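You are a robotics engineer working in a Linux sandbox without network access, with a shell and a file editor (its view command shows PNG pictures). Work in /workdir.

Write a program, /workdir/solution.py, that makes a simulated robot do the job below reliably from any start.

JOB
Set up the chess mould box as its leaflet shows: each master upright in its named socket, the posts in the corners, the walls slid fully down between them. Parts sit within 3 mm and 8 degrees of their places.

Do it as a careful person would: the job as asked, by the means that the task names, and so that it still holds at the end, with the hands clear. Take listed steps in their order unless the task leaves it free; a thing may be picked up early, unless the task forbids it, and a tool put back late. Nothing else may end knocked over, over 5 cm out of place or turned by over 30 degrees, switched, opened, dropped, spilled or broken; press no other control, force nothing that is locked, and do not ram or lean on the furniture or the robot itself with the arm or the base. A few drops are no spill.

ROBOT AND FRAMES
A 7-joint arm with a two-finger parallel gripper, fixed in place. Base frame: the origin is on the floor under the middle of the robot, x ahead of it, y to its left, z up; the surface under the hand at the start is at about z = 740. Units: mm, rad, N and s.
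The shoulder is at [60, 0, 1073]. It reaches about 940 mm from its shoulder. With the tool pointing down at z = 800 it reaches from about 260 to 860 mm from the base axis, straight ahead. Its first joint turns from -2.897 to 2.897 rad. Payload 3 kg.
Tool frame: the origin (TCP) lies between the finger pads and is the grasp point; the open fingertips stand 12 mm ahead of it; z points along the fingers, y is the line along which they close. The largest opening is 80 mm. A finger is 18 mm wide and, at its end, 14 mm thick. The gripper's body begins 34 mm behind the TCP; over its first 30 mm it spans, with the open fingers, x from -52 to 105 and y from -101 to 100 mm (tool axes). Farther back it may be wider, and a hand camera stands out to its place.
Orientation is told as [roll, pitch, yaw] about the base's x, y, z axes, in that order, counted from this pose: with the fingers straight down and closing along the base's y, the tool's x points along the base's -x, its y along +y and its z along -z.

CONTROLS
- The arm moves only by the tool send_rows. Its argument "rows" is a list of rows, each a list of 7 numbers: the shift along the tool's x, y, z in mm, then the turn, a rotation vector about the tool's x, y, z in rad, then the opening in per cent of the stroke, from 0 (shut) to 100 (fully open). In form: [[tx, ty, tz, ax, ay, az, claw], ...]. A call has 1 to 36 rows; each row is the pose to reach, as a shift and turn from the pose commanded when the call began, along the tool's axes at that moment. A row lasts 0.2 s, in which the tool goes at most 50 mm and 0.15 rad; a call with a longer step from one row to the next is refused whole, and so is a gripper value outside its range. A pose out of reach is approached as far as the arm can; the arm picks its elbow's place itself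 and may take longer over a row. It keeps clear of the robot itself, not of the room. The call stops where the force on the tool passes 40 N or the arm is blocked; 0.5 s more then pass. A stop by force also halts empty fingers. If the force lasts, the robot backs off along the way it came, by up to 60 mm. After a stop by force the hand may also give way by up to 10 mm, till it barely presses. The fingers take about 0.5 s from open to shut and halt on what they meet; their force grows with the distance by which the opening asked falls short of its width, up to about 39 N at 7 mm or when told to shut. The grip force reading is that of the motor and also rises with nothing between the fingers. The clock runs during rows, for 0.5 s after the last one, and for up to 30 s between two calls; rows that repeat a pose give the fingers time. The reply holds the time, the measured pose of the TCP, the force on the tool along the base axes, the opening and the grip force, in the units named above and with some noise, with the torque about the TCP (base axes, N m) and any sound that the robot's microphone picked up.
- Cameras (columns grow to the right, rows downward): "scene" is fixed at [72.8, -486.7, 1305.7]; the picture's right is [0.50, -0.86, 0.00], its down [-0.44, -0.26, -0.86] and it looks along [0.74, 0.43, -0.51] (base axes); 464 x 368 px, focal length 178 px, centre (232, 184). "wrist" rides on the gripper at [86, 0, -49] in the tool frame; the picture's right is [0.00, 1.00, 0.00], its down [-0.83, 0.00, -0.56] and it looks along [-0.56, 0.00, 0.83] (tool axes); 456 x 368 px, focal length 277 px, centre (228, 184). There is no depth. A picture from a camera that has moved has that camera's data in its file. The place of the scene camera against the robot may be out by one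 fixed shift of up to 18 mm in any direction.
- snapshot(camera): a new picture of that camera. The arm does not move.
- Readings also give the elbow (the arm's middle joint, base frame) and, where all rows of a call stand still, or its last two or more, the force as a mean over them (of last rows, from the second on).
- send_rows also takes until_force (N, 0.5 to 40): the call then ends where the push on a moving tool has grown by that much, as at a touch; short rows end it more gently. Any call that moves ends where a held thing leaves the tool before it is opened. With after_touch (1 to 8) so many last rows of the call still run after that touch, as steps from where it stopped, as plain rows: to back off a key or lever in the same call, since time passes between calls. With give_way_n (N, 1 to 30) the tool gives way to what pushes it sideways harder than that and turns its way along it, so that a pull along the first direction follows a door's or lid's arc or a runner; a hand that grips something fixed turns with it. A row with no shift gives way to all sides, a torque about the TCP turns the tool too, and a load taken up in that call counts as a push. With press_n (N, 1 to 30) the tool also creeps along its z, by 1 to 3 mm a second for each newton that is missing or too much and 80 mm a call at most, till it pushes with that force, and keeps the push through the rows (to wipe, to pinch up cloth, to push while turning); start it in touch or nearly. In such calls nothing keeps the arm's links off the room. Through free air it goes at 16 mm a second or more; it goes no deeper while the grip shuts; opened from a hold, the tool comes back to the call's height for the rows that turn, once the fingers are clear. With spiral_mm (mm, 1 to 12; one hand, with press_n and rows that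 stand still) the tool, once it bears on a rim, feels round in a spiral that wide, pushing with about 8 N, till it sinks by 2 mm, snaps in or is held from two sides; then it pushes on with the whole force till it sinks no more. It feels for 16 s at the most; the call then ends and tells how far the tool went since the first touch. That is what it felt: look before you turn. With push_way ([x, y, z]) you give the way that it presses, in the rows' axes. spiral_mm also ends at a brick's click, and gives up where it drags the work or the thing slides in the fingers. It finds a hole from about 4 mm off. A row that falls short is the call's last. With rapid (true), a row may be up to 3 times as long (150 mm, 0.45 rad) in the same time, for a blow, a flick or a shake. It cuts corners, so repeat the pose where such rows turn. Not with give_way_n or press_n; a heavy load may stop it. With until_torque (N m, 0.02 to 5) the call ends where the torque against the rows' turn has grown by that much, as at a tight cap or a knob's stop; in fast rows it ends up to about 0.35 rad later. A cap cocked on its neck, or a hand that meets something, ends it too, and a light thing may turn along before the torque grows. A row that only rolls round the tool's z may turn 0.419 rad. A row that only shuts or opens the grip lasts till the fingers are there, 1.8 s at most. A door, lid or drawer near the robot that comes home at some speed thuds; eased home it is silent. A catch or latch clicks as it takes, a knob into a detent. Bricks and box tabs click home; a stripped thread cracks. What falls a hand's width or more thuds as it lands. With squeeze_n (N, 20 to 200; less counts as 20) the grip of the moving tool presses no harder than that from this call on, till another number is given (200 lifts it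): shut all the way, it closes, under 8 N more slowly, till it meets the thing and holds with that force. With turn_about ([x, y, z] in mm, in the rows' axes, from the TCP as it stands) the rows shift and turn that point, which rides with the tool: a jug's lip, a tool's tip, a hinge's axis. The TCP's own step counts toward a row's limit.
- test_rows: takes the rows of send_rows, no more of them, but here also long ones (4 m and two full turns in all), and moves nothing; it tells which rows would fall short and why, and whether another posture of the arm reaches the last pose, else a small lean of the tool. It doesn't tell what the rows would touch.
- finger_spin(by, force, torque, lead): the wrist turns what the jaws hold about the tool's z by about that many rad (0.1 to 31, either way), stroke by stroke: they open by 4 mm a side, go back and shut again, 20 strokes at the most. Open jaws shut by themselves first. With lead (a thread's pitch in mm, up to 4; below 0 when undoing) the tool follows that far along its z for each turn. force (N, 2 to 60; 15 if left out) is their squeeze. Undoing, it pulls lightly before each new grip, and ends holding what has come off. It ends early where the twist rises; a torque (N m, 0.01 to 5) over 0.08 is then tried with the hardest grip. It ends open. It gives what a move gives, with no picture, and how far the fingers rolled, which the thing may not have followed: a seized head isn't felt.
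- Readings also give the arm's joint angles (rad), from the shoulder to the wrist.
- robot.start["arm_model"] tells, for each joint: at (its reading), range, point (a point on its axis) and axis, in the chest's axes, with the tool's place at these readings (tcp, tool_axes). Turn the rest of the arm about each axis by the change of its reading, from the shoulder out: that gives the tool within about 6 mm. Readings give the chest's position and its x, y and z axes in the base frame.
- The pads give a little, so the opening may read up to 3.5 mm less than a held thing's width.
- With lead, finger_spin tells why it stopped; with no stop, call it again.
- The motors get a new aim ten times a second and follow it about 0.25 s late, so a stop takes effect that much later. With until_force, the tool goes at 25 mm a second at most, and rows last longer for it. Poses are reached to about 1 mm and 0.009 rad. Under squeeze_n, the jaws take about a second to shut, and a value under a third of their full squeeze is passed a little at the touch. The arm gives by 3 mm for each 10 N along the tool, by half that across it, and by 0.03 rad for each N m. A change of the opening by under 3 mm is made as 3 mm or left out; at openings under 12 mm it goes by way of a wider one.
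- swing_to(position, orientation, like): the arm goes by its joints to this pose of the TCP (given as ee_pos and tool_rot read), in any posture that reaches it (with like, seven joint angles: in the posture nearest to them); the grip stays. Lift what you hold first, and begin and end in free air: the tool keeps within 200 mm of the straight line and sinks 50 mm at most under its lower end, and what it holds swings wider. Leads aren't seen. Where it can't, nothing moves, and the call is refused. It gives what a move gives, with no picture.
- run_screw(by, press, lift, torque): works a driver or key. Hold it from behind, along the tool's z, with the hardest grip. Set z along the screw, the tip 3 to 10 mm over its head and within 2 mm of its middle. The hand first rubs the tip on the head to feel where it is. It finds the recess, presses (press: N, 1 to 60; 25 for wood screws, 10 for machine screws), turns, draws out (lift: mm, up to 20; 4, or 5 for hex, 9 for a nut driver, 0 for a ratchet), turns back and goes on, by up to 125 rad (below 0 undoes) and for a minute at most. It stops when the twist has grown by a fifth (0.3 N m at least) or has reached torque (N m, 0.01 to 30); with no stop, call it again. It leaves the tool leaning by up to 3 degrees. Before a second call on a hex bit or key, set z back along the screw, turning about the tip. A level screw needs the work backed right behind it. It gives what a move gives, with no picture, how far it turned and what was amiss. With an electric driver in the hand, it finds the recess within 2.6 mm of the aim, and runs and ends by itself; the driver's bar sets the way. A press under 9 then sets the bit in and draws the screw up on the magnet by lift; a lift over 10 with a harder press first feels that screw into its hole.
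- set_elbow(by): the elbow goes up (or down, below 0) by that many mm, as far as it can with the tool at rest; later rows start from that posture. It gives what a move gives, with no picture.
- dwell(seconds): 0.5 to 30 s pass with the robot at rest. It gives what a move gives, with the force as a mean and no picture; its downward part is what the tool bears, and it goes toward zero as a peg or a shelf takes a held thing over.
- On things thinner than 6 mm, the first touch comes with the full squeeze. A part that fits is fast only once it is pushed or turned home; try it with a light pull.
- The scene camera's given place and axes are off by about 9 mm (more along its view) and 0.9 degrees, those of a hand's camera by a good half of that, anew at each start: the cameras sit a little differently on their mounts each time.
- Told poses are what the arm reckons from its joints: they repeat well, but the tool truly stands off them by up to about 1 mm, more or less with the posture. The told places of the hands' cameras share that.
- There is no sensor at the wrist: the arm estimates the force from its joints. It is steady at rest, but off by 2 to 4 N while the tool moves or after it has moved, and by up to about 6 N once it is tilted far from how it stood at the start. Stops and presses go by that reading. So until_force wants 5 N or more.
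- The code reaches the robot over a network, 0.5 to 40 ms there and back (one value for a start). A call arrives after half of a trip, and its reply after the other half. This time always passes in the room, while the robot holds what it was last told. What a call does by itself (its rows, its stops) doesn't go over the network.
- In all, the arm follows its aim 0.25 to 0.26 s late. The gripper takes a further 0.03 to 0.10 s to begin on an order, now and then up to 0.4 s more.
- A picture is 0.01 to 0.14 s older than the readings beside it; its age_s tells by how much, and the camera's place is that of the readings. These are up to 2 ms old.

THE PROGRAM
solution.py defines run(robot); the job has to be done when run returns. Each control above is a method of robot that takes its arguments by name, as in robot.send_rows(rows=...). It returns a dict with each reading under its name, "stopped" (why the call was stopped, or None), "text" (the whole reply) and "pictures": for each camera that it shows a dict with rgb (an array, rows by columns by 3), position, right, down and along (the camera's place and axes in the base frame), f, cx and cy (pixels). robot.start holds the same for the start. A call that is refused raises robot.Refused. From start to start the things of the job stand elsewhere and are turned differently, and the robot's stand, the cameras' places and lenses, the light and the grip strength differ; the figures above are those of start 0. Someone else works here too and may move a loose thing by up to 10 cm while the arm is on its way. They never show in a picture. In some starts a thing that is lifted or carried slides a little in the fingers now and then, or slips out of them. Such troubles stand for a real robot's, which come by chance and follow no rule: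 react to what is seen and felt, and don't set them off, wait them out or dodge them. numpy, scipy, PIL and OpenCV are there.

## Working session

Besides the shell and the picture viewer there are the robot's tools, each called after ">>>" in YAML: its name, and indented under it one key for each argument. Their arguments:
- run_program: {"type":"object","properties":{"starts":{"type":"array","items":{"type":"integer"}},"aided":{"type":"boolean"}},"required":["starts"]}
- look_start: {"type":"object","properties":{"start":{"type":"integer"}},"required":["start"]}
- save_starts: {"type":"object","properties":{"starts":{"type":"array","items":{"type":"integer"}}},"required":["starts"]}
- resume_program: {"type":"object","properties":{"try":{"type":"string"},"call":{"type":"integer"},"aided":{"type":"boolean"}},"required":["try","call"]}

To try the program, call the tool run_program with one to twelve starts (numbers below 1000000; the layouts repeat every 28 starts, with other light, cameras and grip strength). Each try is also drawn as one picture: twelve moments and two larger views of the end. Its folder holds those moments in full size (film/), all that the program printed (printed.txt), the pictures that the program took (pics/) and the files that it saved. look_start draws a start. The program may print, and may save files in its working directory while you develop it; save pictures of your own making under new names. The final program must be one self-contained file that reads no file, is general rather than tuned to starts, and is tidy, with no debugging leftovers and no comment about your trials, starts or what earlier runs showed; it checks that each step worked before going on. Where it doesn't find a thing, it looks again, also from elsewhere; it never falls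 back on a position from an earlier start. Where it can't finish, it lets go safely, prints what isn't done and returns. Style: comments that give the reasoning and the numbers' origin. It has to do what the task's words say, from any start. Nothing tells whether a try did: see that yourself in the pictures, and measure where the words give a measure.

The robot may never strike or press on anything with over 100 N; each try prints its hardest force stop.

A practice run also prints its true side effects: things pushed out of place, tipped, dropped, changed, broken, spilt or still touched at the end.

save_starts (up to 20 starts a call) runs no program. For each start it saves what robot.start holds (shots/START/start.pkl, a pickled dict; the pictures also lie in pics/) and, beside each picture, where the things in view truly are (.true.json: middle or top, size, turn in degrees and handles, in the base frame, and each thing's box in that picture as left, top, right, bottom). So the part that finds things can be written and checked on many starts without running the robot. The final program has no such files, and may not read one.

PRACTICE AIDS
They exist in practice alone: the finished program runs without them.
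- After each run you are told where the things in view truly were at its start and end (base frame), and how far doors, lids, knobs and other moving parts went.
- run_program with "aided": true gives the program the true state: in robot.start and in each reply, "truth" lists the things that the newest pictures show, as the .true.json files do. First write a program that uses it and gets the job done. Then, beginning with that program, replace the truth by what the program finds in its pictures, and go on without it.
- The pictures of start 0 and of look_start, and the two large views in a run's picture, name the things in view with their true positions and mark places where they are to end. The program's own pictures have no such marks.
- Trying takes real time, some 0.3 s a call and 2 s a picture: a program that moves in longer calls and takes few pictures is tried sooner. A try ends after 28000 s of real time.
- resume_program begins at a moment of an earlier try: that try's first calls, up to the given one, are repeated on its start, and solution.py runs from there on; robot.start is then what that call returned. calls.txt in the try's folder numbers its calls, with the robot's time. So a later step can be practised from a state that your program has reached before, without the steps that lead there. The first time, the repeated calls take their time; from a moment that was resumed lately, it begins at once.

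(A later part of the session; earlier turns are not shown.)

```bash
cd /workdir && cat src/00* 2>/dev/null; cat src/10_shapes.py src/20_vision.py
```

```text
"""Sets up the chess mould box: masters into their sockets, then the posts, then the walls.

The program keeps a model of the parts board and fits it to the hand camera's pictures.
Every part is looked for, gripped, checked in the hand, carried low round whatever stands
on the board, seated by feel and checked again. Units are mm, N and degrees.

Unless said otherwise, places are in the board's frame: the origin is the middle of the
mould base's top face, x points away from the robot, y to the left and z up.
"""
import functools
import re

import cv2
import numpy as np
from scipy import ndimage, sparse
from scipy.sparse.csgraph import dijkstra
from scipy.spatial.transform import Rotation

# ---------------------------------------------------------------------------- geometry

UP = np.array([0.0, 0.0, 1.0])


def turn(axis, degrees):
    return Rotation.from_euler(axis, degrees, degrees=True).as_matrix()


def unit(v):
    return v / np.maximum(np.linalg.norm(v, axis=-1, keepdims=True), 1e-9)


def angle(a, b):
    """The angle between two orientations."""
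    return np.degrees(Rotation.from_matrix(a.T @ b).magnitude())


def heading(v):
    return np.degrees(np.arctan2(v[1], v[0]))


def down(yaw=0.0, lean=0.0):
    """The tool pointing down; a positive lean tips the fingers away from the camera."""
    return turn('z', yaw) @ turn('y', -lean) @ np.diag([-1.0, 1.0, -1.0])


class Pose:
    """A rigid placement. Calling it maps points out of its own frame."""

    def __init__(self, p=(0, 0, 0), R=np.eye(3)):
        self.p, self.R = np.array(p, float), np.array(R, float)

    def __call__(self, points):
        return np.asarray(points, float) @ self.R.T + self.p

    def __mul__(self, other):
        return Pose(self(other.p), self.R @ other.R)

    def inv(self):
        return Pose(-self.R.T @ self.p, self.R.T)

    def shifted(self, by):
        return Pose(self.p + by, self.R)

    def nudged(self, twist, about):
        """Shifted by twist[:3] and turned by the rotation vector twist[3:] about a point."""
        R = Rotation.from_rotvec(twist[3:]).as_matrix()
        return Pose(about + R @ (self.p - about) + twist[:3], R @ self.R)

    @property
    def tilt(self):
        return np.degrees(np.arccos(np.clip(self.R[2, 2], -1, 1)))


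def spun(pose, degrees):
    return pose * Pose(R=turn('z', degrees))


# ----------------------------------------------------------------------------- the kit
# The kit's sizes were measured in close-up pictures of it. Where it and its parts stand
# is found anew every time.

TABLE_Z, BOARD_Z, CLEAT_Z, SOCKET_Z, HOLE_Z, POST_TOP_Z = -25.0, -16.0, -4.0, -5.0, -12.0, 76.0
BOARD_X, BOARD_Y = (-130.0, 180.0), (-380.0, 380.0)
BASE_X, BASE_Y = 76.0, 102.0                # half sizes
POST_X, POST_Y = 56.0, 82.0                 # the middles of the corner holes
RACKS_Y = (-160.0, -215.0, -270.0, -325.0)
LEAFLET_X = 188.0                           # the leaflet stands behind the board and leans back
# The sockets as the base's lettering names them, in the order of the leaflet's steps.
SOCKETS = {'queen': (22, -46), 'king': (22, 0), 'bishop': (22, 46),
           'knight': (-22, -46), 'pawn': (-22, 0), 'rook': (-22, 46)}
WALLS = ('long', 'short')


def ground(x, y):
    """The height of the table, the board or the base at these places."""
    on_board = (x > BOARD_X[0]) & (x < BOARD_X[1]) & (abs(y) < BOARD_Y[1])
    return np.where((abs(x) < BASE_X) & (abs(y) < BASE_Y), 0.0, np.where(on_board, BOARD_Z, TABLE_Z))


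def box(x, y, z):
    return np.array([(a, b, c) for a in x for b in y for c in z], float)


def lathe(foot, *upper):
    """A turned piece from (radius, height) pairs; all masters have the same kind of foot."""
    profile = [(foot - 1, 0), (foot, 1), (foot, 6.7), (0.82 * foot, 10), (0.6 * foot, 13), *upper]
    a = np.linspace(0, 2 * np.pi, 40, endpoint=False)
    rings = [np.c_[r * np.cos(a), r * np.sin(a), np.full(len(a), z)] for r, z in profile]
    return [np.vstack(rings[:4])] + [np.vstack(pair) for pair in zip(rings[3:], rings[4:])]


def slab(half, *outline):
    return np.array([(x, y, z) for x in (-half, half) for y, z in outline], float)


# Each part is a list of convex pieces, with the origin under the middle of its foot.
CROSS = [box((-1.5, 1.5), (-1.5, 1.5), (56.7, 67.5)), box((-1.5, 1.5), (-4.7, 4.7), (61, 64))]
SHAPES = {
    'king': lathe(16, (6, 40), (10.6, 40.3), (10.6, 42.3), (6.2, 43.5), (9.6, 54.7), (1.6, 57)) + CROSS,
    'queen': lathe(15, (5.4, 38.5), (9.9, 39), (9.9, 41), (6, 42), (9, 54), (8.6, 55.5), (2, 57),
                   (1.5, 60)),
    'bishop': lathe(13.5, (5.2, 31), (8.7, 31.3), (8.7, 33.5), (4.5, 34.5), (7, 41), (2, 50), (1.8, 53)),
    'rook': lathe(13, (7.8, 31), (10.2, 34), (10.2, 44.5)),
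    'pawn': lathe(11.5, (4.6, 23), (7.8, 24), (7.8, 26), (4.2, 26.9), (6.2, 29.3), (6.9, 32.3),
                  (6.2, 35.3), (3.8, 38.1), (0.5, 39.2)),
    'knight': lathe(14, (8.8, 15.5))
    + [slab(5, (6, 16), (5, 27), (2, 33), (-7, 40), (-9.5, 27), (-8, 16)),
       slab(5, (2, 33), (10, 32), (11, 37), (2, 46), (-3, 46), (-7, 40)),
       slab(4.5, (1.5, 46), (-0.5, 50), (-2.5, 46))],
    'post': [np.vstack([box((3, 10), (3, 10), (0, 86.6)), box((4.2, 8.8), (4.2, 8.8), (88,))]) * [a, b, 1]
             for a in (-1, 1) for b in (-1, 1)] + [box((-5, 5), (-5, 5), (0, 88))],
    'long': [box((-76.5, 76.5), (-2.5, 2.5), (0, 78))],
    'short': [box((-50.5, 50.5), (-2.5, 2.5), (0, 78))],
}
CORNERS = {kind: np.vstack(pieces) for kind, pieces in SHAPES.items()}
HEIGHT = {kind: points[:, 2].max() for kind, points in CORNERS.items()}


# ------------------------------------------------------------------------------ seeing

# Where the hand camera is said to sit in the tool's frame (from the robot's data sheet).
MOUNT = Pose([86.0, 0.0, -49.3], np.array([[0, 1, 0], [-0.8269, 0, -0.5623], [-0.5623, 0, 0.8269]]).T)


def fingers(opening):
    """Both fingers as convex pieces in the tool's frame: the pad and the slanted link above it."""
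    pad = box((-9, 9), (0, 14), (-10, 12))
    link = np.vstack([box((-9, 9), (1, 14), (-9,)), box((-12, 12), (18, 42), (-40,))])
    return [(piece + [0, opening / 2, 0]) * [1, side, 1] for piece in (pad, link) for side in (1, -1)]


class View:
    """A picture with its camera. `frame` maps the robot's frame to the one that is worked in."""

    def __init__(self, picture, frame=Pose(), correction=Pose(), opening=None):
        u, _, v = np.linalg.svd(np.array([picture['right'], picture['down'], picture['along']]).T)
        self.told = frame * Pose(picture['position'], u @ v)
        self.camera = self.told * correction
        self.tool = self.told * MOUNT.inv()
        self.f, self.centre = picture['f'], np.array([picture['cx'], picture['cy']]) - 0.5
        self.rgb = np.asarray(picture['rgb'], np.float32)
        self.hand = [] if opening is None else [self.tool(piece) for piece in fingers(opening)]
        self.looks_like = {}

    def project(self, points, camera=None):
        camera = camera or self.camera
        local = (points - camera.p) @ camera.R
        return local[..., :2] / np.maximum(local[..., 2:], 1.0) * self.f + self.centre

    def depth(self, points):
        return (points - self.camera.p) @ self.camera.R[:, 2]

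    def nearest(self, pieces):
        """For each pixel, how near the hand or one of these convex pieces comes to the camera."""
        image = np.full(self.rgb.shape[:2], 1e4, np.float32)
        for piece in sorted(self.hand + pieces, key=lambda piece: -self.depth(piece).mean()):
            if self.depth(piece).min() > 5:
                hull = cv2.convexHull(np.rint(self.project(piece)).astype(np.int32))
                cv2.fillConvexPoly(image, hull, float(self.depth(piece).mean()))
        image = cv2.erode(image, np.ones((5, 5)))
        image[:3] = image[-3:] = image[:, :3] = image[:, -3:] = 0
        return image


def sample(image, uv):
    """The image's values at these pixel positions; zero outside."""
    shape = uv.shape[:-1]
    flat = np.asarray(uv, np.float32).reshape(-1, 2)
    rows = np.resize(flat, (len(flat) // 1024 + 1, 1024, 2))
    values = cv2.remap(image, rows, None, cv2.INTER_LINEAR)
    return values.reshape(-1, *image.shape[2:])[:len(flat)].reshape(*shape, *image.shape[2:])


def along_edges(view, starts, ends, spacing):
    """Points about `spacing` pixels apart on these lines, with the lines' normals in the picture."""
    step = view.project(ends) - view.project(starts)
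    length = np.minimum(np.linalg.norm(step, axis=1), 600)
    total = np.cumsum(length)
    ticks = np.arange(spacing / 2, total[-1], spacing)
    k = np.searchsorted(total, ticks)
    left = (total[k] - ticks) / length[k]
    before, after = (1 - left) * view.depth(starts)[k].clip(5), left * view.depth(ends)[k].clip(5)
    part = before / (before + after)            # evenly spaced in the picture, not in the room
    return starts[k] + part[:, None] * (ends - starts)[k], unit(step[k])[:, ::-1] * [1, -1], k


def outline(view, pieces, spacing):
    """Points on the silhouette of these convex pieces, and its outward normals in the picture."""
    flat = [view.project(piece).astype(np.float32) for piece in pieces]
    hulls = [cv2.convexHull(uv, returnPoints=False)[:, 0] for uv in flat]
    starts = np.vstack([piece[hull] for piece, hull in zip(pieces, hulls)])
    ends = np.vstack([piece[np.roll(hull, -1)] for piece, hull in zip(pieces, hulls)])
    points, normals, _ = along_edges(view, starts, ends, spacing)
    beyond = view.project(points) + 0.4 * normals
    free = np.ones(len(points), bool)
    for uv, hull in zip(flat, hulls):
        a = uv[hull]
        out = (np.roll(a, -1, 0) - a)[:, ::-1] * [1, -1]
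        free &= (beyond @ out.T > (a * out).sum(1)).any(1)
    return points[free], normals[free]


def rectangle(x, y, half_x, half_y, z):
    return np.array([(x + a * half_x, y + b * half_y, z) for a, b in ((1, 1), (1, -1), (-1, -1), (-1, 1))])


# The base's rim, its four holes and its yellow label, which is the only one brighter inside.
BASE_MARKS = np.array([rectangle(0, 0, BASE_X, BASE_Y, 0)]
                      + [rectangle(a * POST_X, b * POST_Y, 10.4, 10.4, 0) for a in (1, -1) for b in (1, -1)]
                      + [rectangle(-68, 0, 5.1, 30.1, 0.9)])


def base_marks(view, pose):
    """The base's edges; their normals point from dark to bright."""
    starts, ends = pose(BASE_MARKS.reshape(-1, 3)), pose(np.roll(BASE_MARKS, -1, 1).reshape(-1, 3))
    points, normals, k = along_edges(view, starts, ends, 4.0)
    facing = (np.cross(UP, ends - starts)[k] * (view.camera.p - points)).sum(1) > 0
    keep = ~((k < 4) & facing)          # where the side shows, the rim is dark on dark
    normals[k >= 20] *= -1
    return points[keep], normals[keep]


# On one face of a post: the two lips of its slot and the two halves of its top edge.
CREASES = np.array([[(10, side * 3, 86.6), end] for side in (1, -1) for end in ((10, side * 3, 12), (10, side * 10, 86.6))])


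def marks(view, kind, pose):
    """Points on the edges that the thing should show, with their normals in the picture."""
    if kind == 'base':
        return base_marks(view, pose)
    pieces = [pose(piece) for piece in SHAPES[kind]]
    for piece in pieces:                # what is sunk into the base does not show
        piece[:, 2] = np.maximum(piece[:, 2], ground(*pose.p[:2]) if pose.tilt < 10 else TABLE_Z)
    found = [outline(view, pieces, 3.0)]
    for face in (spun(pose, spin) for spin in (0, 90, 180, 270) if kind == 'post'):
        if unit(view.camera.p - face([10, 0, 44])) @ face.R[:, 0] > 0.25:
            found.append(along_edges(view, face(CREASES[:, 0]), face(CREASES[:, 1]), 4.0)[:2])
    return map(np.vstack, zip(*found))


def nearest_edges(view, uv, normals, window, kind):
    """Offsets along the normals to the likeliest edge within the window, and how clear it is."""
    s = np.arange(-window - 3, window + 3.1, 0.5)
    line = uv[:, None] + normals[:, None] * s[:, None]
    aside = normals[:, None, ::-1] * [1, -1]
    colours = (sample(view.rgb, line - aside) + sample(view.rgb, line) + sample(view.rgb, line + aside)) / 3
    slope = 2 * ndimage.gaussian_filter1d(colours, 1.3, axis=1, order=1)
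    if kind == 'base':
        strength = np.maximum(slope.mean(2), 0)
        warm = np.log((colours[..., 0] + 5) / (colours[..., 2] + 5))     # wood is warm even in shadow
        fitting = np.clip((0.42 - np.roll(warm, 5, 1)) / 0.2, 0.03, 1)
    else:
        strength, fitting = np.sqrt((slope ** 2).mean(2)), 0.7
        if kind != 'post':              # close up, a post mirrors the wood, so its colour tells nothing
            like = sample(view.looks_like[kind], line)
            fitting = np.clip(0.3 + np.roll(like, 4, 1) - 0.8 * np.roll(like, -4, 1), 0.03, 1)
    peak = (strength >= np.roll(strength, 1, 1)) & (strength > np.roll(strength, -1, 1)) & (abs(s) <= window)
    merit = peak * fitting * strength ** 2 / (strength ** 2 + 25)
    i = (merit * np.exp(-0.5 * (s / window) ** 2)).argmax(1).clip(1, len(s) - 2)
    a, b, c = (strength[np.arange(len(i)), i + d] for d in (-1, 0, 1))
    offset = s[i] + 0.25 * np.clip((a - c) / np.minimum(a - 2 * b + c, -1e-6), -2, 2)
    return offset, merit[np.arange(len(i)), i]


def match_edges(view, kind, pose, window, nearest):
    """The visible model points, their normals, the edges found for them and those edges' merits."""
    points, normals = marks(view, kind, pose)
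    uv = view.project(points)
    seen = (view.depth(points) > 5) & (sample(nearest, uv) > view.depth(points) - 3)
    offset, merit = nearest_edges(view, uv[seen], normals[seen], window, kind)
    return pose.inv()(points[seen]), normals[seen], uv[seen] + offset[:, None] * normals[seen], merit


def solve(misfit, x, weight, scale):
    """Robust least squares; x is in standard deviations, which keeps unseen directions at zero."""
    slopes = np.array([(misfit(x + 1e-3 * e) - misfit(x)) / 1e-3 for e in np.eye(len(x))]).T
    for _ in range(4):
        r = misfit(x)
        w = weight / (1 + (r / scale) ** 2) / scale ** 2
        x = x - np.linalg.solve(slopes.T * w @ slopes + np.eye(len(x)), slopes.T * w @ r + x)
    return x


# Ways in which a fit may move a thing: twists (shift, rotation vector), each one standard deviation long.
def ways(shift, rotation, axes=np.eye(3)):
    twists = np.zeros((6, 6))
    twists[:3, :3], twists[3:, 3:] = axes * shift, axes * np.radians(rotation)
    return twists[:, twists.any(0)]


def misfits(views, matches, pose, correction=None):
    return np.concatenate([((view.project(pose(points), correction and view.told * correction) - uv) * normals).sum(1)
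                           for view, (points, normals, uv, _) in zip(views, matches)])


def agreement(pose, views, matches, window):
    """For each visible point of the model, from 0 to 1: does the picture have the right edge there?"""
    merit = np.concatenate([match[3] for match in matches])
    return np.exp(-1.33 * (misfits(views, matches, pose) / window) ** 2) * np.minimum(merit / 0.4, 1)


def fit(kind, pose, views, twists, windows=(6, 4, 2, 2), others=(), about=None):
    """Moves the model onto the pictures' edges. Gives its pose and the share of its outline that agrees."""
    about = pose([0, 0, HEIGHT.get(kind, 0) / 2]) if about is None else about
    nearest = [view.nearest(list(others)) for view in views]
    x = np.zeros(twists.shape[1])
    for window in windows:
        matches = [match_edges(view, kind, pose.nudged(twists @ x, about), window, near)
                   for view, near in zip(views, nearest)]
        merit = np.concatenate([match[3] for match in matches])
        if len(merit) < 15:
            return pose, 0.0
        x = solve(lambda x: misfits(views, matches, pose.nudged(twists @ x, about)), x, merit, window / 4)
    pose = pose.nudged(twists @ x, about)
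    share = agreement(pose, views, matches, 2).mean()
    if kind not in ('base', 'post'):
        inside = [sample(view.looks_like[kind], uv - 2.5 * normals) for view, (_, normals, uv, _) in zip(views, matches)]
        share *= min(1, 0.2 + 1.5 * np.concatenate(inside).mean())
    return pose, float(share)


def match_plan(view, guess, yaws, reach, cell, half):
    """Correlates a rough plan of the board with the picture, laid flat. Gives the score and the board."""
    def grid(margin):
        return np.meshgrid(*[np.arange(-h - margin, h + margin + 0.1, cell) for h in half], indexing='ij')

    x, y = grid(0)
    table = (80, 100, 85)
    plan = np.full((*x.shape, 3), table, np.float32)
    plan[(x > BOARD_X[0]) & (x < BOARD_X[1]) & (abs(y) < BOARD_Y[1])] = (210, 175, 125)
    plan[(abs(x) < BASE_X) & (abs(y) < BASE_Y)] = (62, 62, 68)
    plan[(abs(x + 68) < 5) & (abs(y) < 30)] = (200, 160, 50)
    plan[(abs(abs(x) - POST_X) < 10) & (abs(abs(y) - POST_Y) < 10)] = (35, 35, 38)
    plan[(abs(abs(x) - 44) < 3) & (abs((y + 23) % 46 - 23) < 12) & (abs(y) < 69)] = (115, 115, 118)   # lettering
    plan[(abs(x - 10) < 60) & (y < -150) & (y > -335)] = (185, 115, 60)
    x, y = grid(reach)
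    results = []
    for yaw in yaws:
        pose = guess * Pose(R=turn('z', yaw))
        uv = view.project(pose(np.dstack([x, y, np.zeros(x.shape)]))).astype(np.float32)
        flat = cv2.remap(view.rgb, uv, None, cv2.INTER_LINEAR, borderValue=table)
        _, score, _, (j, i) = cv2.minMaxLoc(cv2.matchTemplate(flat, plan, cv2.TM_CCOEFF_NORMED))
        results.append((score, pose * Pose([i * cell - reach, j * cell - reach, 0])))
    return max(results, key=lambda result: result[0])


def calibrate(close_views, all_views, base):
    """The base's pose and the camera's true seat on the hand, from pictures taken all round the base."""
    spread = np.array([20, 20, 8, 1e-3, 1e-3, 0.1, 7, 7, 7, 0.012, 0.012, 0.012])

    def unpack(x):
        return base.nudged((x * spread)[:6], base.p), Pose().nudged((x * spread)[6:], np.zeros(3))

    def adjust(x, views, matches, scale):
        merit = np.concatenate([match[3] for match in matches])
        return solve(lambda x: misfits(views, matches, *unpack(x)), x, merit, scale)

    # Until the seat is known, each picture puts the base somewhere else, so each finds its own edges.
    views, matches = [], []
    for view in close_views:
        _, own = match_plan(view, base, (-3, -1.5, 0, 1.5, 3), 30, 2, (74, 88))
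        own, share = fit('base', own, [view], ways([5, 5, 8], [0.6, 0.6, 2]), (9, 6, 4, 2, 2))
        if share > 0.4:
            views.append(view)
            matches.append(match_edges(view, 'base', own, 2, view.nearest([])))
    if len(views) < 3:
        return None
    x = adjust(adjust(np.zeros(12), views, matches, 20), views, matches, 1)
    for window in (5, 3, 2):
        for view in all_views:
            view.camera = view.told * unpack(x)[1]
        matches = [match_edges(view, 'base', unpack(x)[0], window, view.nearest([])) for view in all_views]
        x = adjust(x, all_views, matches, window / 4)
    return unpack(x)
```

```bash
cd /workdir && cat src/25_search.py src/30_arm.py src/40_plan.py
```

```text
# Each material runs from its shaded to its lit colour: log red/green, log blue/green and log
# brightness, all against the base's grey, which takes out the camera's cast and gain. The
# first number is the spread in hue. The posts are metal and mirror the wood.
BACKGROUNDS = [(0.025, (0.23, -0.33, -0.3), (0.17, -0.31, 0.3), (0.13, -0.27, 0.75)),      # board
               (0.03, (-0.05, -0.16, -0.4), (-0.08, -0.13, 0.1), (-0.08, -0.12, 0.35)),    # table
               (0.03, (0.03, -0.04, -1.0), (0.02, -0.02, -0.4), (0.0, 0.0, 0.0)),          # base
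               (0.04, (0.22, -0.24, -0.8), (0.3, -0.3, -0.4), (0.3, -0.38, 0.1))]          # racks and cleats
PLASTIC = (0.07, (0.44, -0.48, -0.4), (0.48, -0.58, 0.0), (0.35, -0.42, 0.3))
COLOURS = {'long': PLASTIC, 'short': PLASTIC,
           'post': (0.035, (0.09, -0.15, -0.6), (0.11, -0.19, 0.1), (0.09, -0.17, 0.45), (0.02, -0.03, 0.4)),
           'king': (0.035, (0.14, -0.21, -0.05), (0.05, -0.1, 0.55), (0.02, -0.06, 1.05)),
           'pawn': (0.03, (0.11, -0.16, -0.3), (0.03, -0.04, 0.15), (0.0, 0.01, 0.4), (0.0, 0.01, 0.65)),
           'queen': (0.08, (0.5, -0.13, -0.65), (0.77, -0.14, 0.0), (0.6, -0.07, 0.35)),
           'bishop': (0.05, (-0.04, 0.09, -0.5), (-0.19, 0.29, 0.0), (-0.25, 0.34, 0.45)),
           'rook': (0.07, (-0.16, -0.31, -0.55), (-0.42, -0.36, 0.0), (-0.37, -0.32, 0.4)),
           'knight': (0.07, (0.25, -0.38, -0.45), (0.32, -0.58, -0.2), (0.24, -0.85, 0.2), (0.17, -0.87, 0.6))}


class Palette:
    """Tells, pixel by pixel, how much more a colour is like a part's than like any background's."""
    LOW, STEP, CELLS = np.array([-0.7, -1.2, -1.1]), np.array([0.02, 0.02, 0.1]), (85, 85, 24)

    def __init__(self, view, base):
        x, y = np.meshgrid(np.arange(-60.0, 60, 3), np.arange(-70.0, 70, 3))
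        self.grey = np.median(sample(view.rgb, view.project(base(np.c_[x.ravel(), y.ravel(), 0 * x.ravel()]))), 0)
        cells = self.LOW + self.STEP * np.indices(self.CELLS).reshape(3, -1).T

        def likeness(spread, *colours):
            line = np.vstack([np.linspace(a, b, 6) for a, b in zip(colours, colours[1:])])
            return np.max([(1 + (((cells - c) / [spread, spread, 0.12]) ** 2).sum(1) / 6) ** -4.5 for c in line], 0)

        rest = np.max([likeness(*colour) for colour in BACKGROUNDS], 0) + 0.01
        own = {kind: likeness(*colour) for kind, colour in COLOURS.items()}
        vivid = np.max([own[kind] for kind in ('long', 'queen', 'rook', 'knight')], 0)
        self.tables = {kind: (like / (like + rest + vivid * (vivid > like))).astype(np.float32)
                       for kind, like in own.items()}

    def sort(self, rgb):
        r, g, b = np.log((cv2.GaussianBlur(rgb, (0, 0), 0.8) + 10) / (self.grey + 10)).transpose(2, 0, 1)
        index = np.rint((np.dstack([r - g, b - g, (r + g + b) / 3]) - self.LOW) / self.STEP).astype(int)
        cell = np.ravel_multi_index(tuple(index.transpose(2, 0, 1)), self.CELLS, mode='clip')
        return {kind: table[cell] for kind, table in self.tables.items()}


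# Directions spread evenly over the sphere, about 12 degrees apart.
_z, _a = np.linspace(-0.997, 0.997, 300), np.arange(300) * np.pi * (3 - 5 ** 0.5)
DIRECTIONS = np.c_[np.sqrt(1 - _z ** 2) * np.cos(_a), np.sqrt(1 - _z ** 2) * np.sin(_a), _z]


@functools.lru_cache(maxsize=None)
def silhouettes(kind):
    """For each direction, points just inside and just outside the silhouette, from the part's middle."""
    found = []
    for direction in DIRECTIONS:
        right = unit(np.cross(UP, direction))
        lower = np.cross(-direction, right)
        view = View(dict(position=300 * direction, right=right, down=lower, along=-direction,
                         f=300, cx=0, cy=0, rgb=0))
        points, normals = outline(view, [piece - HEIGHT[kind] / 2 * UP for piece in SHAPES[kind]], 2.0)
        pick = np.linspace(0, len(points) - 1, 40).astype(int)
        points, normals = points[pick], normals[pick] @ [right, lower]
        found.append([points - 2 * normals, points + 2.5 * normals])
    return np.array(found, np.float32)


def coverage(kind, middles, rotations, views, images):
    """For many poses at once: how well the part's colour fills the silhouette and stops at it."""
    total = 0
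    for view, image in zip(views, images):
        toward = np.einsum('nij,ni->nj', rotations, view.camera.p - middles)
        points = silhouettes(kind)[(toward @ DIRECTIONS.T).argmax(1)].reshape(len(middles), -1, 3)
        values = sample(image, view.project(points @ rotations.transpose(0, 2, 1) + middles[:, None]))
        total = total + values[:, :40].mean(1) - 0.7 * values[:, 40:].mean(1)
    return total / len(views)


def colour_evidence(kind, views, others):
    """Per picture: above zero where it shows the part's colour, and zero where something known is."""
    return [np.where(view.nearest(others) < 1e4, 0, view.looks_like[kind] - 0.25).astype(np.float32) for view in views]


def anneal(kind, middles, rotations, twists, views, images):
    """Keeps the best poses and shakes them ever less. Gives a few distinct ones, the best first."""
    rng = np.random.default_rng(0)
    for size in (5, 4, 3, 2.5, 2, 1.5, 1, 0.7, 0):
        blurred = [cv2.GaussianBlur(image, (0, 0), 0.3 + 0.4 * size) for image in images]
        best = np.argsort(-coverage(kind, middles, rotations, views, blurred))[:200]
        noise = size * rng.normal(size=(1600, twists.shape[1])) @ twists.T
        noise[:200] = 0
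        middles = np.tile(middles[best], (8, 1)) + noise[:, :3]
        rotations = Rotation.from_rotvec(noise[:, 3:]).as_matrix() @ np.tile(rotations[best], (8, 1, 1))
    poses = []
    for middle, R in zip(middles[:200], rotations):
        pose = Pose(middle - HEIGHT[kind] / 2 * R[:, 2], R)
        if len(poses) < 4 and all(np.linalg.norm(pose.p - other.p) > 8 for other in poses):
            poses.append(pose)
    return poses


def search(kind, views, others, around, radius, upright):
    """Likely poses of a part within the radius, standing or in any attitude."""
    rng = np.random.default_rng(0)
    images = colour_evidence(kind, views, others)
    x, y = np.mgrid[-radius:radius:4, -radius:radius:4].reshape(2, -1) + np.reshape(around[:2], (2, 1))
    x, y = x[x < LEAFLET_X + 20], y[x < LEAFLET_X + 20]
    heights = [HEIGHT[kind] / 2] if upright else [3, 10, 18, 27, 38, 50]
    middles = np.vstack([np.c_[x, y, ground(x, y) + height] for height in heights])
    blurred = [cv2.GaussianBlur(image, (0, 0), 6 if kind in WALLS else 2) for image in images]
    evidence = sum(sample(image, view.project(middles)) for view, image in zip(views, blurred))
    middles = middles[np.argsort(-evidence)[:400 if kind in SOCKETS else 1200]]
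    count = 24000 if kind in WALLS or not upright else 4000
    middles = middles[rng.integers(len(middles), size=count)]
    turns = rng.uniform(0, 360, (count, 3))
    # Most things that have fallen stand or lie; some lean.
    turns[:, 1] = 0 if upright else np.choose(rng.integers(4, size=count), [0, 90, 95, turns[:, 1] / 2.6])
    if kind in WALLS:
        turns[:, 2] = 90 * (turns[:, 2] < 300)
    twists = ways([0.7, 0.7, 0], [0, 0, 2]) if upright else ways([0.7, 0.7, 0.4], [2, 2, 2])
    return anneal(kind, middles, Rotation.from_euler('ZYZ', turns, degrees=True).as_matrix(), twists, views, images)


def best_fit(kind, poses, views, twists, others, windows=(5, 3, 2)):
    return max((fit(kind, pose, views, twists, windows, others) for pose in poses), key=lambda result: result[1])


def fit_with_spin(kind, pose, views, twists, others):
    """The turn about its own axis changes a part's outline little, so several are tried."""
    spins = {'knight': range(0, 360, 30), 'post': range(0, 90, 15)}.get(kind, [0])
    return best_fit(kind, [spun(pose, spin) for spin in spins], views, twists, others)


def pose_in_hand(kind, expected, view, others):
    """Where a held part is, and its share. One picture can't tell a shift along the line of sight, so the
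    plainest account is kept unless another is clearly better: it sits still, it slid down, or it swung."""
    nearest, tool = view.nearest(others), view.tool
    sliding = ways([0, 0.4, 1], [0.3, 1.0 * (kind in WALLS), 0.3], tool.R)

    def support(pose, window=2):                # a sum, for a slid post agrees everywhere but at its ends
        return (agreement(pose, [view], [match_edges(view, kind, pose, window, nearest)], window) - 0.5).sum()

    def refined(poses, window, twists):
        poses = sorted(poses, key=lambda pose: -support(pose, window))[:4]
        fits = [fit(kind, pose, [view], twists, (window + 2, 3, 2, 2), others, tool.p) for pose in poses]
        return max(fits, key=lambda result: support(result[0]))

    pose, share = refined([expected], 2, sliding)
    slid = refined([pose.shifted(-depth * UP) for depth in np.arange(2, 40, 1.5)], 2, sliding)
    if support(slid[0]) > support(pose) + 10:
        pose, share = slid
    if share < 0.6 or kind in WALLS and share < 0.8:
        swung = refined([expected.shifted(-depth * UP).nudged([0, 0, 0, *swing * tool.R[:, 1]], tool.p)
                         for depth in range(0, 25, 4) for swing in np.radians(np.arange(-45, 46, 3))],
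                        5, ways([2, 0.4, 3], [0.3, 3, 0.3], tool.R))
        if swung[1] > share + 0.15:
            return swung
    return pose, share


def spin_of_cross(pose, views):
    """The king turned so that its cross runs along the pictures' edges. Each picture may be a pixel off."""
    shifts = np.mgrid[-1.5:1.6:0.5, -1.5:1.6:0.5].reshape(2, -1).T[:, None]

    def agreement(view, pose):
        points, normals = outline(view, [pose(piece) for piece in CROSS], 1.0)
        uv = view.project(points) + shifts
        across, along = (((sample(view.rgb, uv + 0.8 * way) - sample(view.rgb, uv - 0.8 * way)) ** 2).sum(2)
                         for way in (normals, normals[:, ::-1] * [1, -1]))
        return ((across - along) / (across + along + 100)).mean(1).max()
    return max((spun(pose, spin) for spin in range(0, 180, 2)), key=lambda pose: sum(agreement(view, pose) for view in views))


# ------------------------------------------------------------------------------ moving

class Trouble(Exception):
    """A step did not go as planned; the program looks again and replans."""


class Dropped(Trouble):
    """The part has left the fingers."""


class Arm:
    """Sends the tool to poses given in the working frame."""
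    SHOULDER = np.array([60.0, 0.0, 1073.0])

    def __init__(self, robot):
        self.robot, self.frame, self.correction = robot, Pose(), Pose()
        self.read(robot.start)
        self.aim, self.claw = self.measured, self.opening

    def read(self, reply):
        self.measured = Pose(reply['ee_pos'], Rotation.from_euler('xyz', reply['tool_rot']).as_matrix() @ down())
        self.opening = reply['opening']

    @property
    def tool(self):
        return self.frame * self.aim

    def bearing(self, point):
        """The direction from the shoulder to a point, as a yaw in the working frame."""
        return heading(point - self.frame(self.SHOULDER))

    def yaw(self, tool):
        """The tool's yaw, counted so that the last joint's dead zone is never crossed."""
        middle = self.bearing(tool.p) + 42
        return middle + (heading(tool.R[:, 1]) - 90 - middle + 180) % 360 - 180

    def stretch(self, places, R):
        """The distance from the shoulder to the wrist, which lies 207 mm behind the TCP and 88 mm to its side."""
        flange = places - 207 * R[:, 2] - self.frame(self.SHOULDER)
        return np.linalg.norm(flange, axis=-1) - 88 * np.linalg.norm(np.cross(unit(flange), R[:, 2]), axis=-1)

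    def reaches(self, tool):
        """Within the last joint's range and the arm's length."""
        return -112 < self.yaw(tool) - self.bearing(tool.p) < 195 and 250 < self.stretch(tool.p, tool.R) < 700

    def between(self, a, b, share):
        yaws = self.yaw(a), self.yaw(b)
        first, last = turn('z', -yaws[0]) @ a.R, turn('z', -yaws[1]) @ b.R
        lean = Rotation.from_rotvec(share * Rotation.from_matrix(last @ first.T).as_rotvec()).as_matrix() @ first
        return Pose(a.p + share * (b.p - a.p), turn('z', yaws[0] + share * (yaws[1] - yaws[0])) @ lean)

    def send(self, poses, **how):
        """One call. Tells whether it ended early at a touch; any other stop is a Trouble."""
        rows = []
        for pose in poses:
            step = self.tool.inv() * pose
            rows.append([*step.p.tolist(), *Rotation.from_matrix(step.R).as_rotvec().tolist(), min(self.claw / 0.8, 100)])
        reply = self.robot.send_rows(rows=rows, **how)
        self.read(reply)
        stop = reply['stopped'] or ''
        if 'lies on the row' in stop:                   # a touch leaves the aim where the tool got to
            row = int(re.search(r'row (\d+)', stop).group(1))
            a, b = ([self.tool] + poses)[row - 1:row + 1]
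            share = (self.frame(self.measured.p) - a.p) @ (b.p - a.p) / max((b.p - a.p) @ (b.p - a.p), 1e-6)
            self.aim = self.frame.inv() * self.between(a, b, np.clip(share, 0, 1))
        else:
            self.aim = self.measured if stop or 'press_n' in how else self.frame.inv() * poses[-1]
        # Rows count from the aim, which is never told. Its estimate is drawn toward the readings at
        # rest: slowly as a rule, since single readings are 0.5 mm off it, and at once after a stop.
        off = self.measured.p - self.aim.p
        short = np.linalg.norm(off) > 10
        if not stop and poses[-1] is poses[-2]:
            twist = Rotation.from_matrix(self.measured.R @ self.aim.R.T).as_rotvec()
            self.aim = self.aim.nudged([*np.where(abs(off) > 1.2, off, 0.3 * off), *0.2 * twist], self.aim.p)
        if 'left the tool' in stop:
            raise Dropped('the part slipped out of the fingers')
        if 'press_n' in how or 'as much as was asked' in stop:
            return True
        if stop or short:
            raise Trouble(stop or 'the arm fell short')
        return False

    def move(self, goal, speed=200.0, guard=None):
        """A straight move that ends at rest. With a guard in N, tells whether it touched something."""
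        start = self.tool
        swing = abs(self.yaw(goal) - self.yaw(start)) + angle(turn('z', -self.yaw(start)) @ start.R,
                                                               turn('z', -self.yaw(goal)) @ goal.R)
        count = int(max(np.linalg.norm(goal.p - start.p) / (0.2 * speed), swing / min(7, speed / 8))) + 1
        poses = [self.between(start, goal, (k + 1) / count) for k in range(count)]
        how = {'until_force': guard} if guard else {}
        while len(poses) > 24:                          # keeps each call's turn under half a circle
            if self.send(poses[:20], **how):
                return True
            del poses[:20]
        return self.send(poses + [goal] * 2, **how)

    def ease(self, goal, speed=40.0):
        """A guarded move on which nothing should be met. It is repeated if the aim turns out to be off."""
        for _ in range(2):
            if self.move(goal, speed, guard=9):
                self.move(self.tool.shifted(-3 * unit(goal.p - self.tool.p)), 20)
                raise Trouble('something was in the way')
            if np.linalg.norm(goal.p - self.tool.p) < 1:
                return

    def grip(self, opening):
        self.claw = float(opening)
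        self.send([self.tool] * 3)

    def look(self):
        return View(self.robot.snapshot(camera='wrist')['pictures']['wrist'], self.frame, self.correction, self.opening)


# ---------------------------------------------------------------------------- planning

def skin(x, y, z, step=6.0):
    """Points on the faces of a box."""
    axes = [np.linspace(a, b, int(np.ceil((b - a) / step)) + 1) for a, b in (x, y, z)]
    grid = np.stack(np.meshgrid(*axes), -1).reshape(-1, 3)
    return grid[((grid == [x[0], y[0], z[0]]) | (grid == [x[1], y[1], z[1]])).any(1)]


# The hand in the tool's frame: its body, the box behind it, the camera and the wrist.
HAND = np.vstack([skin((-32, 32), (-101, 101), (-64, -34)), skin((-53, -32), (-20, 20), (-80, -38)),
                  skin((70, 112), (-15, 15), (-70, -41)), skin((-55, 55), (-55, 55), (-260, -95), 14)])
SKINS = {kind: points[::3] if kind in SOCKETS else skin(*zip(points.min(0), points.max(0)))
         for kind, points in CORNERS.items()}


def hand_points(opening):
    finger = np.vstack([skin((-9, 9), (0, 14), (-9, 12), 4), skin((-11, 11), (14, 27), (-22, -20))])
    finger[:, 1] += opening / 2
    return np.vstack([HAND, finger, finger * [1, -1, 1]])


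class Relief:
    """The height of everything that is known, widened by a safety margin."""
    CORNER, CELL, SIZE = np.array([-480.0, -640.0]), 2.0, (480, 640)

    def __init__(self, pieces, margin):
        x, y = self.CORNER[:, None, None] + self.CELL * np.indices(self.SIZE)
        height = np.maximum(ground(x, y), TABLE_Z + (x - LEAFLET_X) * 2.4).astype(np.float32)
        fittings = [box((-88, 88), (-114, 114), (CLEAT_Z,))]
        fittings += [box((-32, 32), (rack - 13, rack + 13), (CLEAT_Z,)) for rack in RACKS_Y]
        for piece in fittings + pieces:
            layer = np.full(self.SIZE, TABLE_Z, np.float32)
            cv2.fillConvexPoly(layer, cv2.convexHull(self.cells(piece)[:, ::-1].copy()), float(piece[:, 2].max()))
            height = np.maximum(height, layer)
        size = 2 * int(round(margin / self.CELL)) + 1
        self.height = cv2.dilate(height, cv2.getStructuringElement(cv2.MORPH_ELLIPSE, (size, size)))

    def cells(self, points):
        return np.clip(np.rint((points[:, :2] - self.CORNER) / self.CELL), 0, np.array(self.SIZE) - 1).astype(np.int32)

    def clearance(self, points):
        return (points[:, 2] - self.height[tuple(self.cells(points).T)]).min()

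    def floor(self, points):
        """On a grid twice as coarse: how high the origin of these points must be for all to be clear."""
        lowest = {}
        for cell, z in zip(map(tuple, np.rint(points[:, :2] / self.CELL).astype(int)), points[:, 2]):
            if z < 130:                                 # nothing on the board is that tall
                lowest[cell] = min(z, lowest.get(cell, z))
        padded = np.pad(self.height, 160, mode='edge')
        floor = np.full((self.SIZE[0] // 2, self.SIZE[1] // 2), -1e3, np.float32)
        for (i, j), z in lowest.items():
            np.maximum(floor, padded[160 + i::2, 160 + j::2][:floor.shape[0], :floor.shape[1]] - np.float32(z), out=floor)
        return floor

    def route(self, arm, points, start, goal):
        """Tool poses that take the hand and its load from the start to over the goal. They go round tall things
        rather than over them and stay 6 mm above the rest, so that a part which slips has not far to fall.
        Any turn is made on the spot."""
        count = int((abs(arm.yaw(goal) - arm.yaw(start)) + abs(goal.tilt - start.tilt)) / 8) + 1
        turns = [arm.between(start, goal, k / count).R for k in range(count + 1)]
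        floors = [self.floor(points @ R.T) + 6 for R in turns]
        places = np.dstack([*self.CORNER[:, None, None] + 2 * self.CELL * np.indices(floors[0].shape),
                            np.full(floors[0].shape, max(start.p[2], goal.p[2]))])
        for floor, R in zip(floors, turns):
            floor[arm.stretch(places, R) > 706] = 1e3
        number = np.arange(floors[0].size).reshape(floors[0].shape)
        ends = [tuple(self.cells(tool.p[None])[0] // 2) for tool in (start, goal)]

        def spread(free, cell):
            cost = 1 + 3 / np.maximum(ndimage.distance_transform_edt(free), 1)      # rather keep away from things
            links = []
            for step in ((0, 1), (1, 0), (1, 1), (1, -1)):
                both = free & np.roll(free, np.negative(step), (0, 1))
                both[-1] = both[:, 0] = both[:, -1] = False
                links.append((cost[both] * np.hypot(*step), number[both], number[both] + step[0] * number.shape[1] + step[1]))
            length, a, b = map(np.concatenate, zip(*links))
            return dijkstra(sparse.csr_matrix((length, (a, b)), (number.size,) * 2), False, number[cell], True)

        def corners(free, before, cell):
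            path = [cell]
            while before[path[-1]] >= 0:
                path.append(before[path[-1]])
            path, kept = np.array(np.unravel_index(path, number.shape)).T, [0]
            room = ndimage.distance_transform_edt(free)
            while kept[-1] < len(path) - 1:
                a = kept[-1]
                kept.append(next(b for b in range(len(path) - 1, a, -1) if b == a + 1
                                 or room[tuple(np.rint(np.linspace(path[a], path[b], 150)).astype(int).T)].min()
                                 >= min(2, room[tuple(path[a:b + 1].T)].min())))
            return [self.CORNER + 2 * self.CELL * path[k] for k in kept[:-1]]

        least = max(floors[0][ends[0]], floors[-1][ends[1]], goal.p[2])
        for level in least + np.array([0.1, 6, 12, 20, 30, 45, 60, 80, 100, 130] * int(least < 300)):
            frees = floors[0] <= level, floors[-1] <= level
            (out, back), (rest, onward) = spread(frees[0], ends[0]), spread(frees[1], ends[1])
            total = np.where(np.max(floors, 0).ravel() <= level, 1.01 * out + rest, np.inf)
            if np.isfinite(total.min()):
                first = [start.p[:2]] + corners(frees[0], back, total.argmin())[::-1]
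                second = corners(frees[1], onward, total.argmin()) + [goal.p[:2]]
                turning = [Pose([*first[-1], 0], R) for R in turns[::5] + turns[-1:]]
                return (self.legs(first, start.R, floors[0], level)
                        + [pose.shifted(np.max(floors, 0).flat[total.argmin()] * UP) for pose in turning]
                        + self.legs(second, goal.R, floors[-1], level))
        raise Trouble('there is no free way')

    def legs(self, corners, R, floor, level):
        """The path in level stretches of up to 60 mm, each as low as it can be."""
        poses = []
        for a, b in zip(corners, corners[1:]):
            stops = np.linspace(a, b, int(np.linalg.norm(b - a) / 60) + 2)
            for leg in zip(stops, stops[1:]):
                height = min(level, floor[tuple(self.cells(np.linspace(*leg, 30)).T // 2)].max())
                poses += [Pose([*xy, height], R) for xy in leg]
        return poses
```

```bash
cd /workdir && cat src/50_kit.py
```

```text
# ---------------------------------------------------------------- keeping track of the kit

SAFE_Z = 112.0          # at this height the fingertips are 24 mm over the tallest thing, a seated post
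FOUND = 0.6             # true fits score 0.65 to 0.95, the best fits to a wrong place about 0.5
FREE = ways([3, 3, 2], [6, 6, 12])

# Every part's place on the base, in the leaflet's order. The far ones of a kind go in first.
STEPS = ([(kind, Pose([*xy, SOCKET_Z])) for kind, xy in SOCKETS.items()]
         + [('post', Pose([a * POST_X, b * POST_Y, HOLE_Z])) for a in (1, -1) for b in (-1, 1)]
         + [('long', Pose([a * POST_X, 0, 0], turn('z', 90))) for a in (1, -1)]
         + [('short', Pose([0, b * POST_Y, 0])) for b in (-1, 1)])


def equivalents(kind, pose):
    """The poses in which the part looks the same."""
    step = {'knight': 360, 'king': 180, 'long': 180, 'short': 180, 'post': 90}.get(kind, 10)
    return [spun(pose, spin) for spin in range(0, 360, step)]


def stood_up(pose):
    """The pose turned about its foot by the least that makes it upright."""
    return Pose(pose.p, Rotation.align_vectors([UP], [pose.R[:, 2]])[0].as_matrix() @ pose.R)


def resting_ways(kind, pose):
    """How a part can differ from this pose and still rest on the ground. A wall also rocks in its rack,
    and the turn of a standing king is left to Kit.read_cross."""
    along = unit(pose.R[:, 0] * [1, 1, 0]) if pose.tilt < 45 else np.array([1.0, 0, 0])
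    twists = ways([3, 3, 0], [3 * (kind in WALLS and pose.tilt < 45), 0, 8], np.c_[along, np.cross(UP, along), UP])
    return twists[:, :2] if kind == 'king' and pose.tilt < 5 else twists


class Part:
    def __init__(self, kind):
        self.kind, self.pose, self.last_seen = kind, None, None
        self.failed = []                        # the hand's orientations in grips that came to nothing

    def at(self, pose):
        if self.kind in WALLS + ('post',) and pose.tilt > 100:      # these look the same upside down
            pose = pose * Pose(HEIGHT[self.kind] * UP, turn('x', 180))
        self.pose, self.last_seen = pose, pose([0, 0, HEIGHT[self.kind] / 2])


class Kit:
    """What is known of the board and its parts, and the looking that keeps it up to date."""

    def __init__(self, robot, arm):
        self.robot, self.arm, self.palette, self.base = robot, arm, None, Pose()
        self.parts = [Part(kind) for kind, _ in STEPS]

    def pieces(self, but=None):
        return [part.pose(piece) for part in self.parts if part.pose and part is not but for piece in SHAPES[part.kind]]

    def look(self):
        view = self.arm.look()
        if self.palette:
            view.looks_like = self.palette.sort(view.rgb)
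        return view

    def rise(self):
        """Takes the empty hand straight up to where it can travel."""
        tool = self.arm.tool
        lack = SAFE_Z - 12 - tool(hand_points(self.arm.opening))[:, 2].min()
        if lack > 1:
            self.arm.move(tool.shifted(lack * UP), 80)

    def travel(self, tool):
        self.rise()
        self.arm.move(tool)

    def stations(self, point, angles, distance):
        """Tool poses from which the camera is trained on the point, one for each (yaw, roll) that allows it."""
        relief, found = Relief([], 10), []
        for yaw, roll in angles:
            for stretch, lean in ((1, 0), (1, 12), (1.2, 12), (1.2, 22), (1.5, 25)):
                R = turn('z', yaw) @ turn('x', roll) @ down(0, lean)
                tool = Pose(point - R @ MOUNT([0, 0, distance * stretch]), R)
                hand = tool(hand_points(80))
                if self.arm.reaches(tool) and relief.clearance(hand) > 0 and hand[:, 2].min() > SAFE_Z - 14:
                    found.append(tool)
                    break
        return found

    def views_of(self, point, angles=((0, 0), (70, 0), (-70, 0)), distance=320):
        views = []
        for tool in self.stations(np.array(point, float), angles, distance):
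            self.travel(tool)
            views.append(self.look())
        return views

    def find_board(self):
        """Finds the board roughly with the scene camera, then exactly with the hand's, which this calibrates."""
        arm = self.arm
        arm.frame, arm.correction, self.base = Pose(), Pose(), Pose()
        for bearing in (None, 0, 50, -50):
            # The base's top is 25 mm over the table, and the task puts that at about 740 mm.
            guess = Pose([550, 0, 740 - TABLE_Z])
            if bearing is None:
                view = View(self.robot.snapshot(camera='scene')['pictures']['scene'])
            else:                                       # the hand's own camera, from high up
                arm.move(Pose(turn('z', bearing) @ [400, 0, 1200], down(bearing)))
                view = arm.look()
            score, board = match_plan(view, guess, range(-90, 91, 5), 700, 7, (160, 410))
            if score > 0.4:
                arm.frame = board.inv()
                if self.calibrate():
                    return
                arm.frame = Pose()
        raise Trouble('the mould base was not found')

    def calibrate(self):
        arm = self.arm
        for view in self.views_of([0, 0, 0], [(0, 0)], 420):
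            _, board = match_plan(view, Pose(), range(-8, 9, 2), 70, 4, (160, 250))
            arm.frame = board.inv() * arm.frame
        # Turning the hand shows the camera's sideways offset, rolling it the offset along the tool, and
        # plain shifts to the board's two ends show its twist.
        close = self.views_of([0, 0, 0], [(80, 0), (0, 25), (0, -25), (-80, 0)], 260)
        far = self.views_of([0, -200, 0], [(0, 0)], 330) + self.views_of([0, 200, 0], [(0, 0)], 330)
        result = calibrate(close, close + far, Pose())
        if result:
            base, arm.correction = result
            self.palette = self.palette or Palette(close[0], base)
            arm.frame = base.inv() * arm.frame
        return bool(result)

    def check_base(self, view, but=None):
        """Refits the base, which has some play in its cleats. Tells whether it is still there."""
        base, share = fit('base', self.base, [view], ways([1, 1, 0], [0, 0, 0.2]), (5, 3, 2), self.pieces(but) + (
            [] if but is None else [but.pose(piece) for piece in SHAPES[but.kind]]), np.zeros(3))
        if share > 0.4:
            self.base = base
        return share > 0.4

    def sees(self, part, views):
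        """How many of the views show most of the part, were it where it is thought to be."""
        points, others = part.pose(SKINS[part.kind]), self.pieces(part)
        return sum(np.mean(sample(view.nearest(others), view.project(points)) > view.depth(points).clip(1)) > 0.6
                   for view in views)

    def refit(self, part, views, least=FOUND, windows=(6, 4, 2, 2)):
        """Fits a part near its known pose. Tells whether it is there. One picture gives no depth."""
        twists = FREE if part.pose.tilt > 5 and len(views) > 1 else resting_ways(part.kind, part.pose)
        pose, share = fit(part.kind, part.pose, views, twists, windows, self.pieces(part))
        if share > least:
            part.at(pose)
        return share > least

    def read_cross(self, king):
        """The king's turn shows only in its small cross, which takes close pictures."""
        views = self.views_of(king.pose([0, 0, 55]), ((0, 0), (60, 0), (-60, 0)), 165)
        if views and self.refit(king, views):
            king.at(spin_of_cross(king.pose, views))

    def settle(self, part, pose, views):
        """Fits a likely pose closely: on its foot if it is about upright, and freely otherwise."""
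        others = self.pieces(part)
        pose, share = fit_with_spin(part.kind, pose, views, FREE, others)
        if pose.tilt < 9:
            seats = [goal.p[2] for kind, goal in STEPS if kind == part.kind and np.linalg.norm((goal.p - pose.p)[:2]) < 2.5]
            foot = stood_up(Pose([*pose.p[:2], min(seats + [ground(*pose.p[:2])])], pose.R))
            standing = fit_with_spin(part.kind, foot, views, resting_ways(part.kind, foot), others)
            if standing[1] > share - 0.06:
                return standing
        return pose, share

    def seek(self, part, views, around, radius):
        """Searches the pictures for a part whose place is not known."""
        best = None, FOUND
        for upright in (True, False):
            for pose in search(part.kind, views, self.pieces(part), around, radius, upright):
                pose, share = fit(part.kind, pose, views, FREE, (5, 3), self.pieces(part))
                if share > 0.7 * best[1]:
                    best = max(best, self.settle(part, pose, views), key=lambda result: result[1])
            if best[1] > 0.72:
                break
        if best[0]:
            part.at(best[0])

    def survey(self, around, kinds=SHAPES):
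        """Looks at a place from three sides, checks the parts known there and searches it for missing ones."""
        views = self.views_of([*around[:2], 10])
        for part in self.parts:
            if part.pose and self.sees(part, views) > 1 and not self.refit(part, views):
                part.pose = None
        for kind in ('queen', 'bishop', 'rook', 'knight', 'king', 'pawn', 'post', 'short', 'long'):
            for part in self.parts:
                if part.kind == kind and kind in kinds and not part.pose:
                    self.seek(part, views, around, 170)
                    if not part.pose:
                        break
                    if kind == 'king' and part.pose.tilt < 5:
                        self.read_cross(part)
        return views

    def take_stock(self):
        """The first look at all parts: the walls in the racks, the others wherever they stand."""
        views = self.views_of([0, np.mean(RACKS_Y), 15], [(-70, 0), (0, 0)], 330)
        for y in RACKS_Y:
            fits = [(*fit(kind, Pose([0, y, BOARD_Z]), views, ways([4, 1, 0], [3, 0, 1]), (9, 6, 3, 2)), kind) for kind in WALLS]
            pose, share, kind = max(fits, key=lambda result: result[1])
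            for part in [part for part in self.parts if part.kind == kind and not part.pose][:share > FOUND]:
                part.at(pose)
        views = self.survey([0, 235], list(SOCKETS) + ['post'])
        for part in self.parts:                         # with all known, those that overlap come apart
            if part.pose and part.kind in ('post', 'knight'):
                part.at(self.settle(part, part.pose, views)[0])
        self.find_missing()

    def find_missing(self):
        """Looks for lost parts where they were last seen, then all over the board and round it."""
        places = [part.last_seen for part in self.parts if not part.pose and part.last_seen is not None]
        places += [(x, y) for x in (20, -170) for y in (0, 230, -230, 420, -420)]
        for place in places:
            if not all(part.pose for part in self.parts):
                self.survey(place)

    def recover(self, around):
        """After a mishap: is the board where it was, and where is everything now?"""
        views = self.views_of([0, 0, 0], [(0, 0)])
        if not self.check_base(views[0]) or np.linalg.norm(self.base.p) > 3:
            self.find_board()
        self.survey(around)
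        self.find_missing()

    def placed(self, kind, goal):
        """The part that is in this place, if any."""
        for part in self.parts:
            if part.kind == kind and part.pose and np.linalg.norm(part.pose.p - self.base(goal.p)) < 2.8:
                if min(angle(part.pose.R, same.R) for same in equivalents(kind, self.base * goal)) < 7:
                    return part
        return None
```

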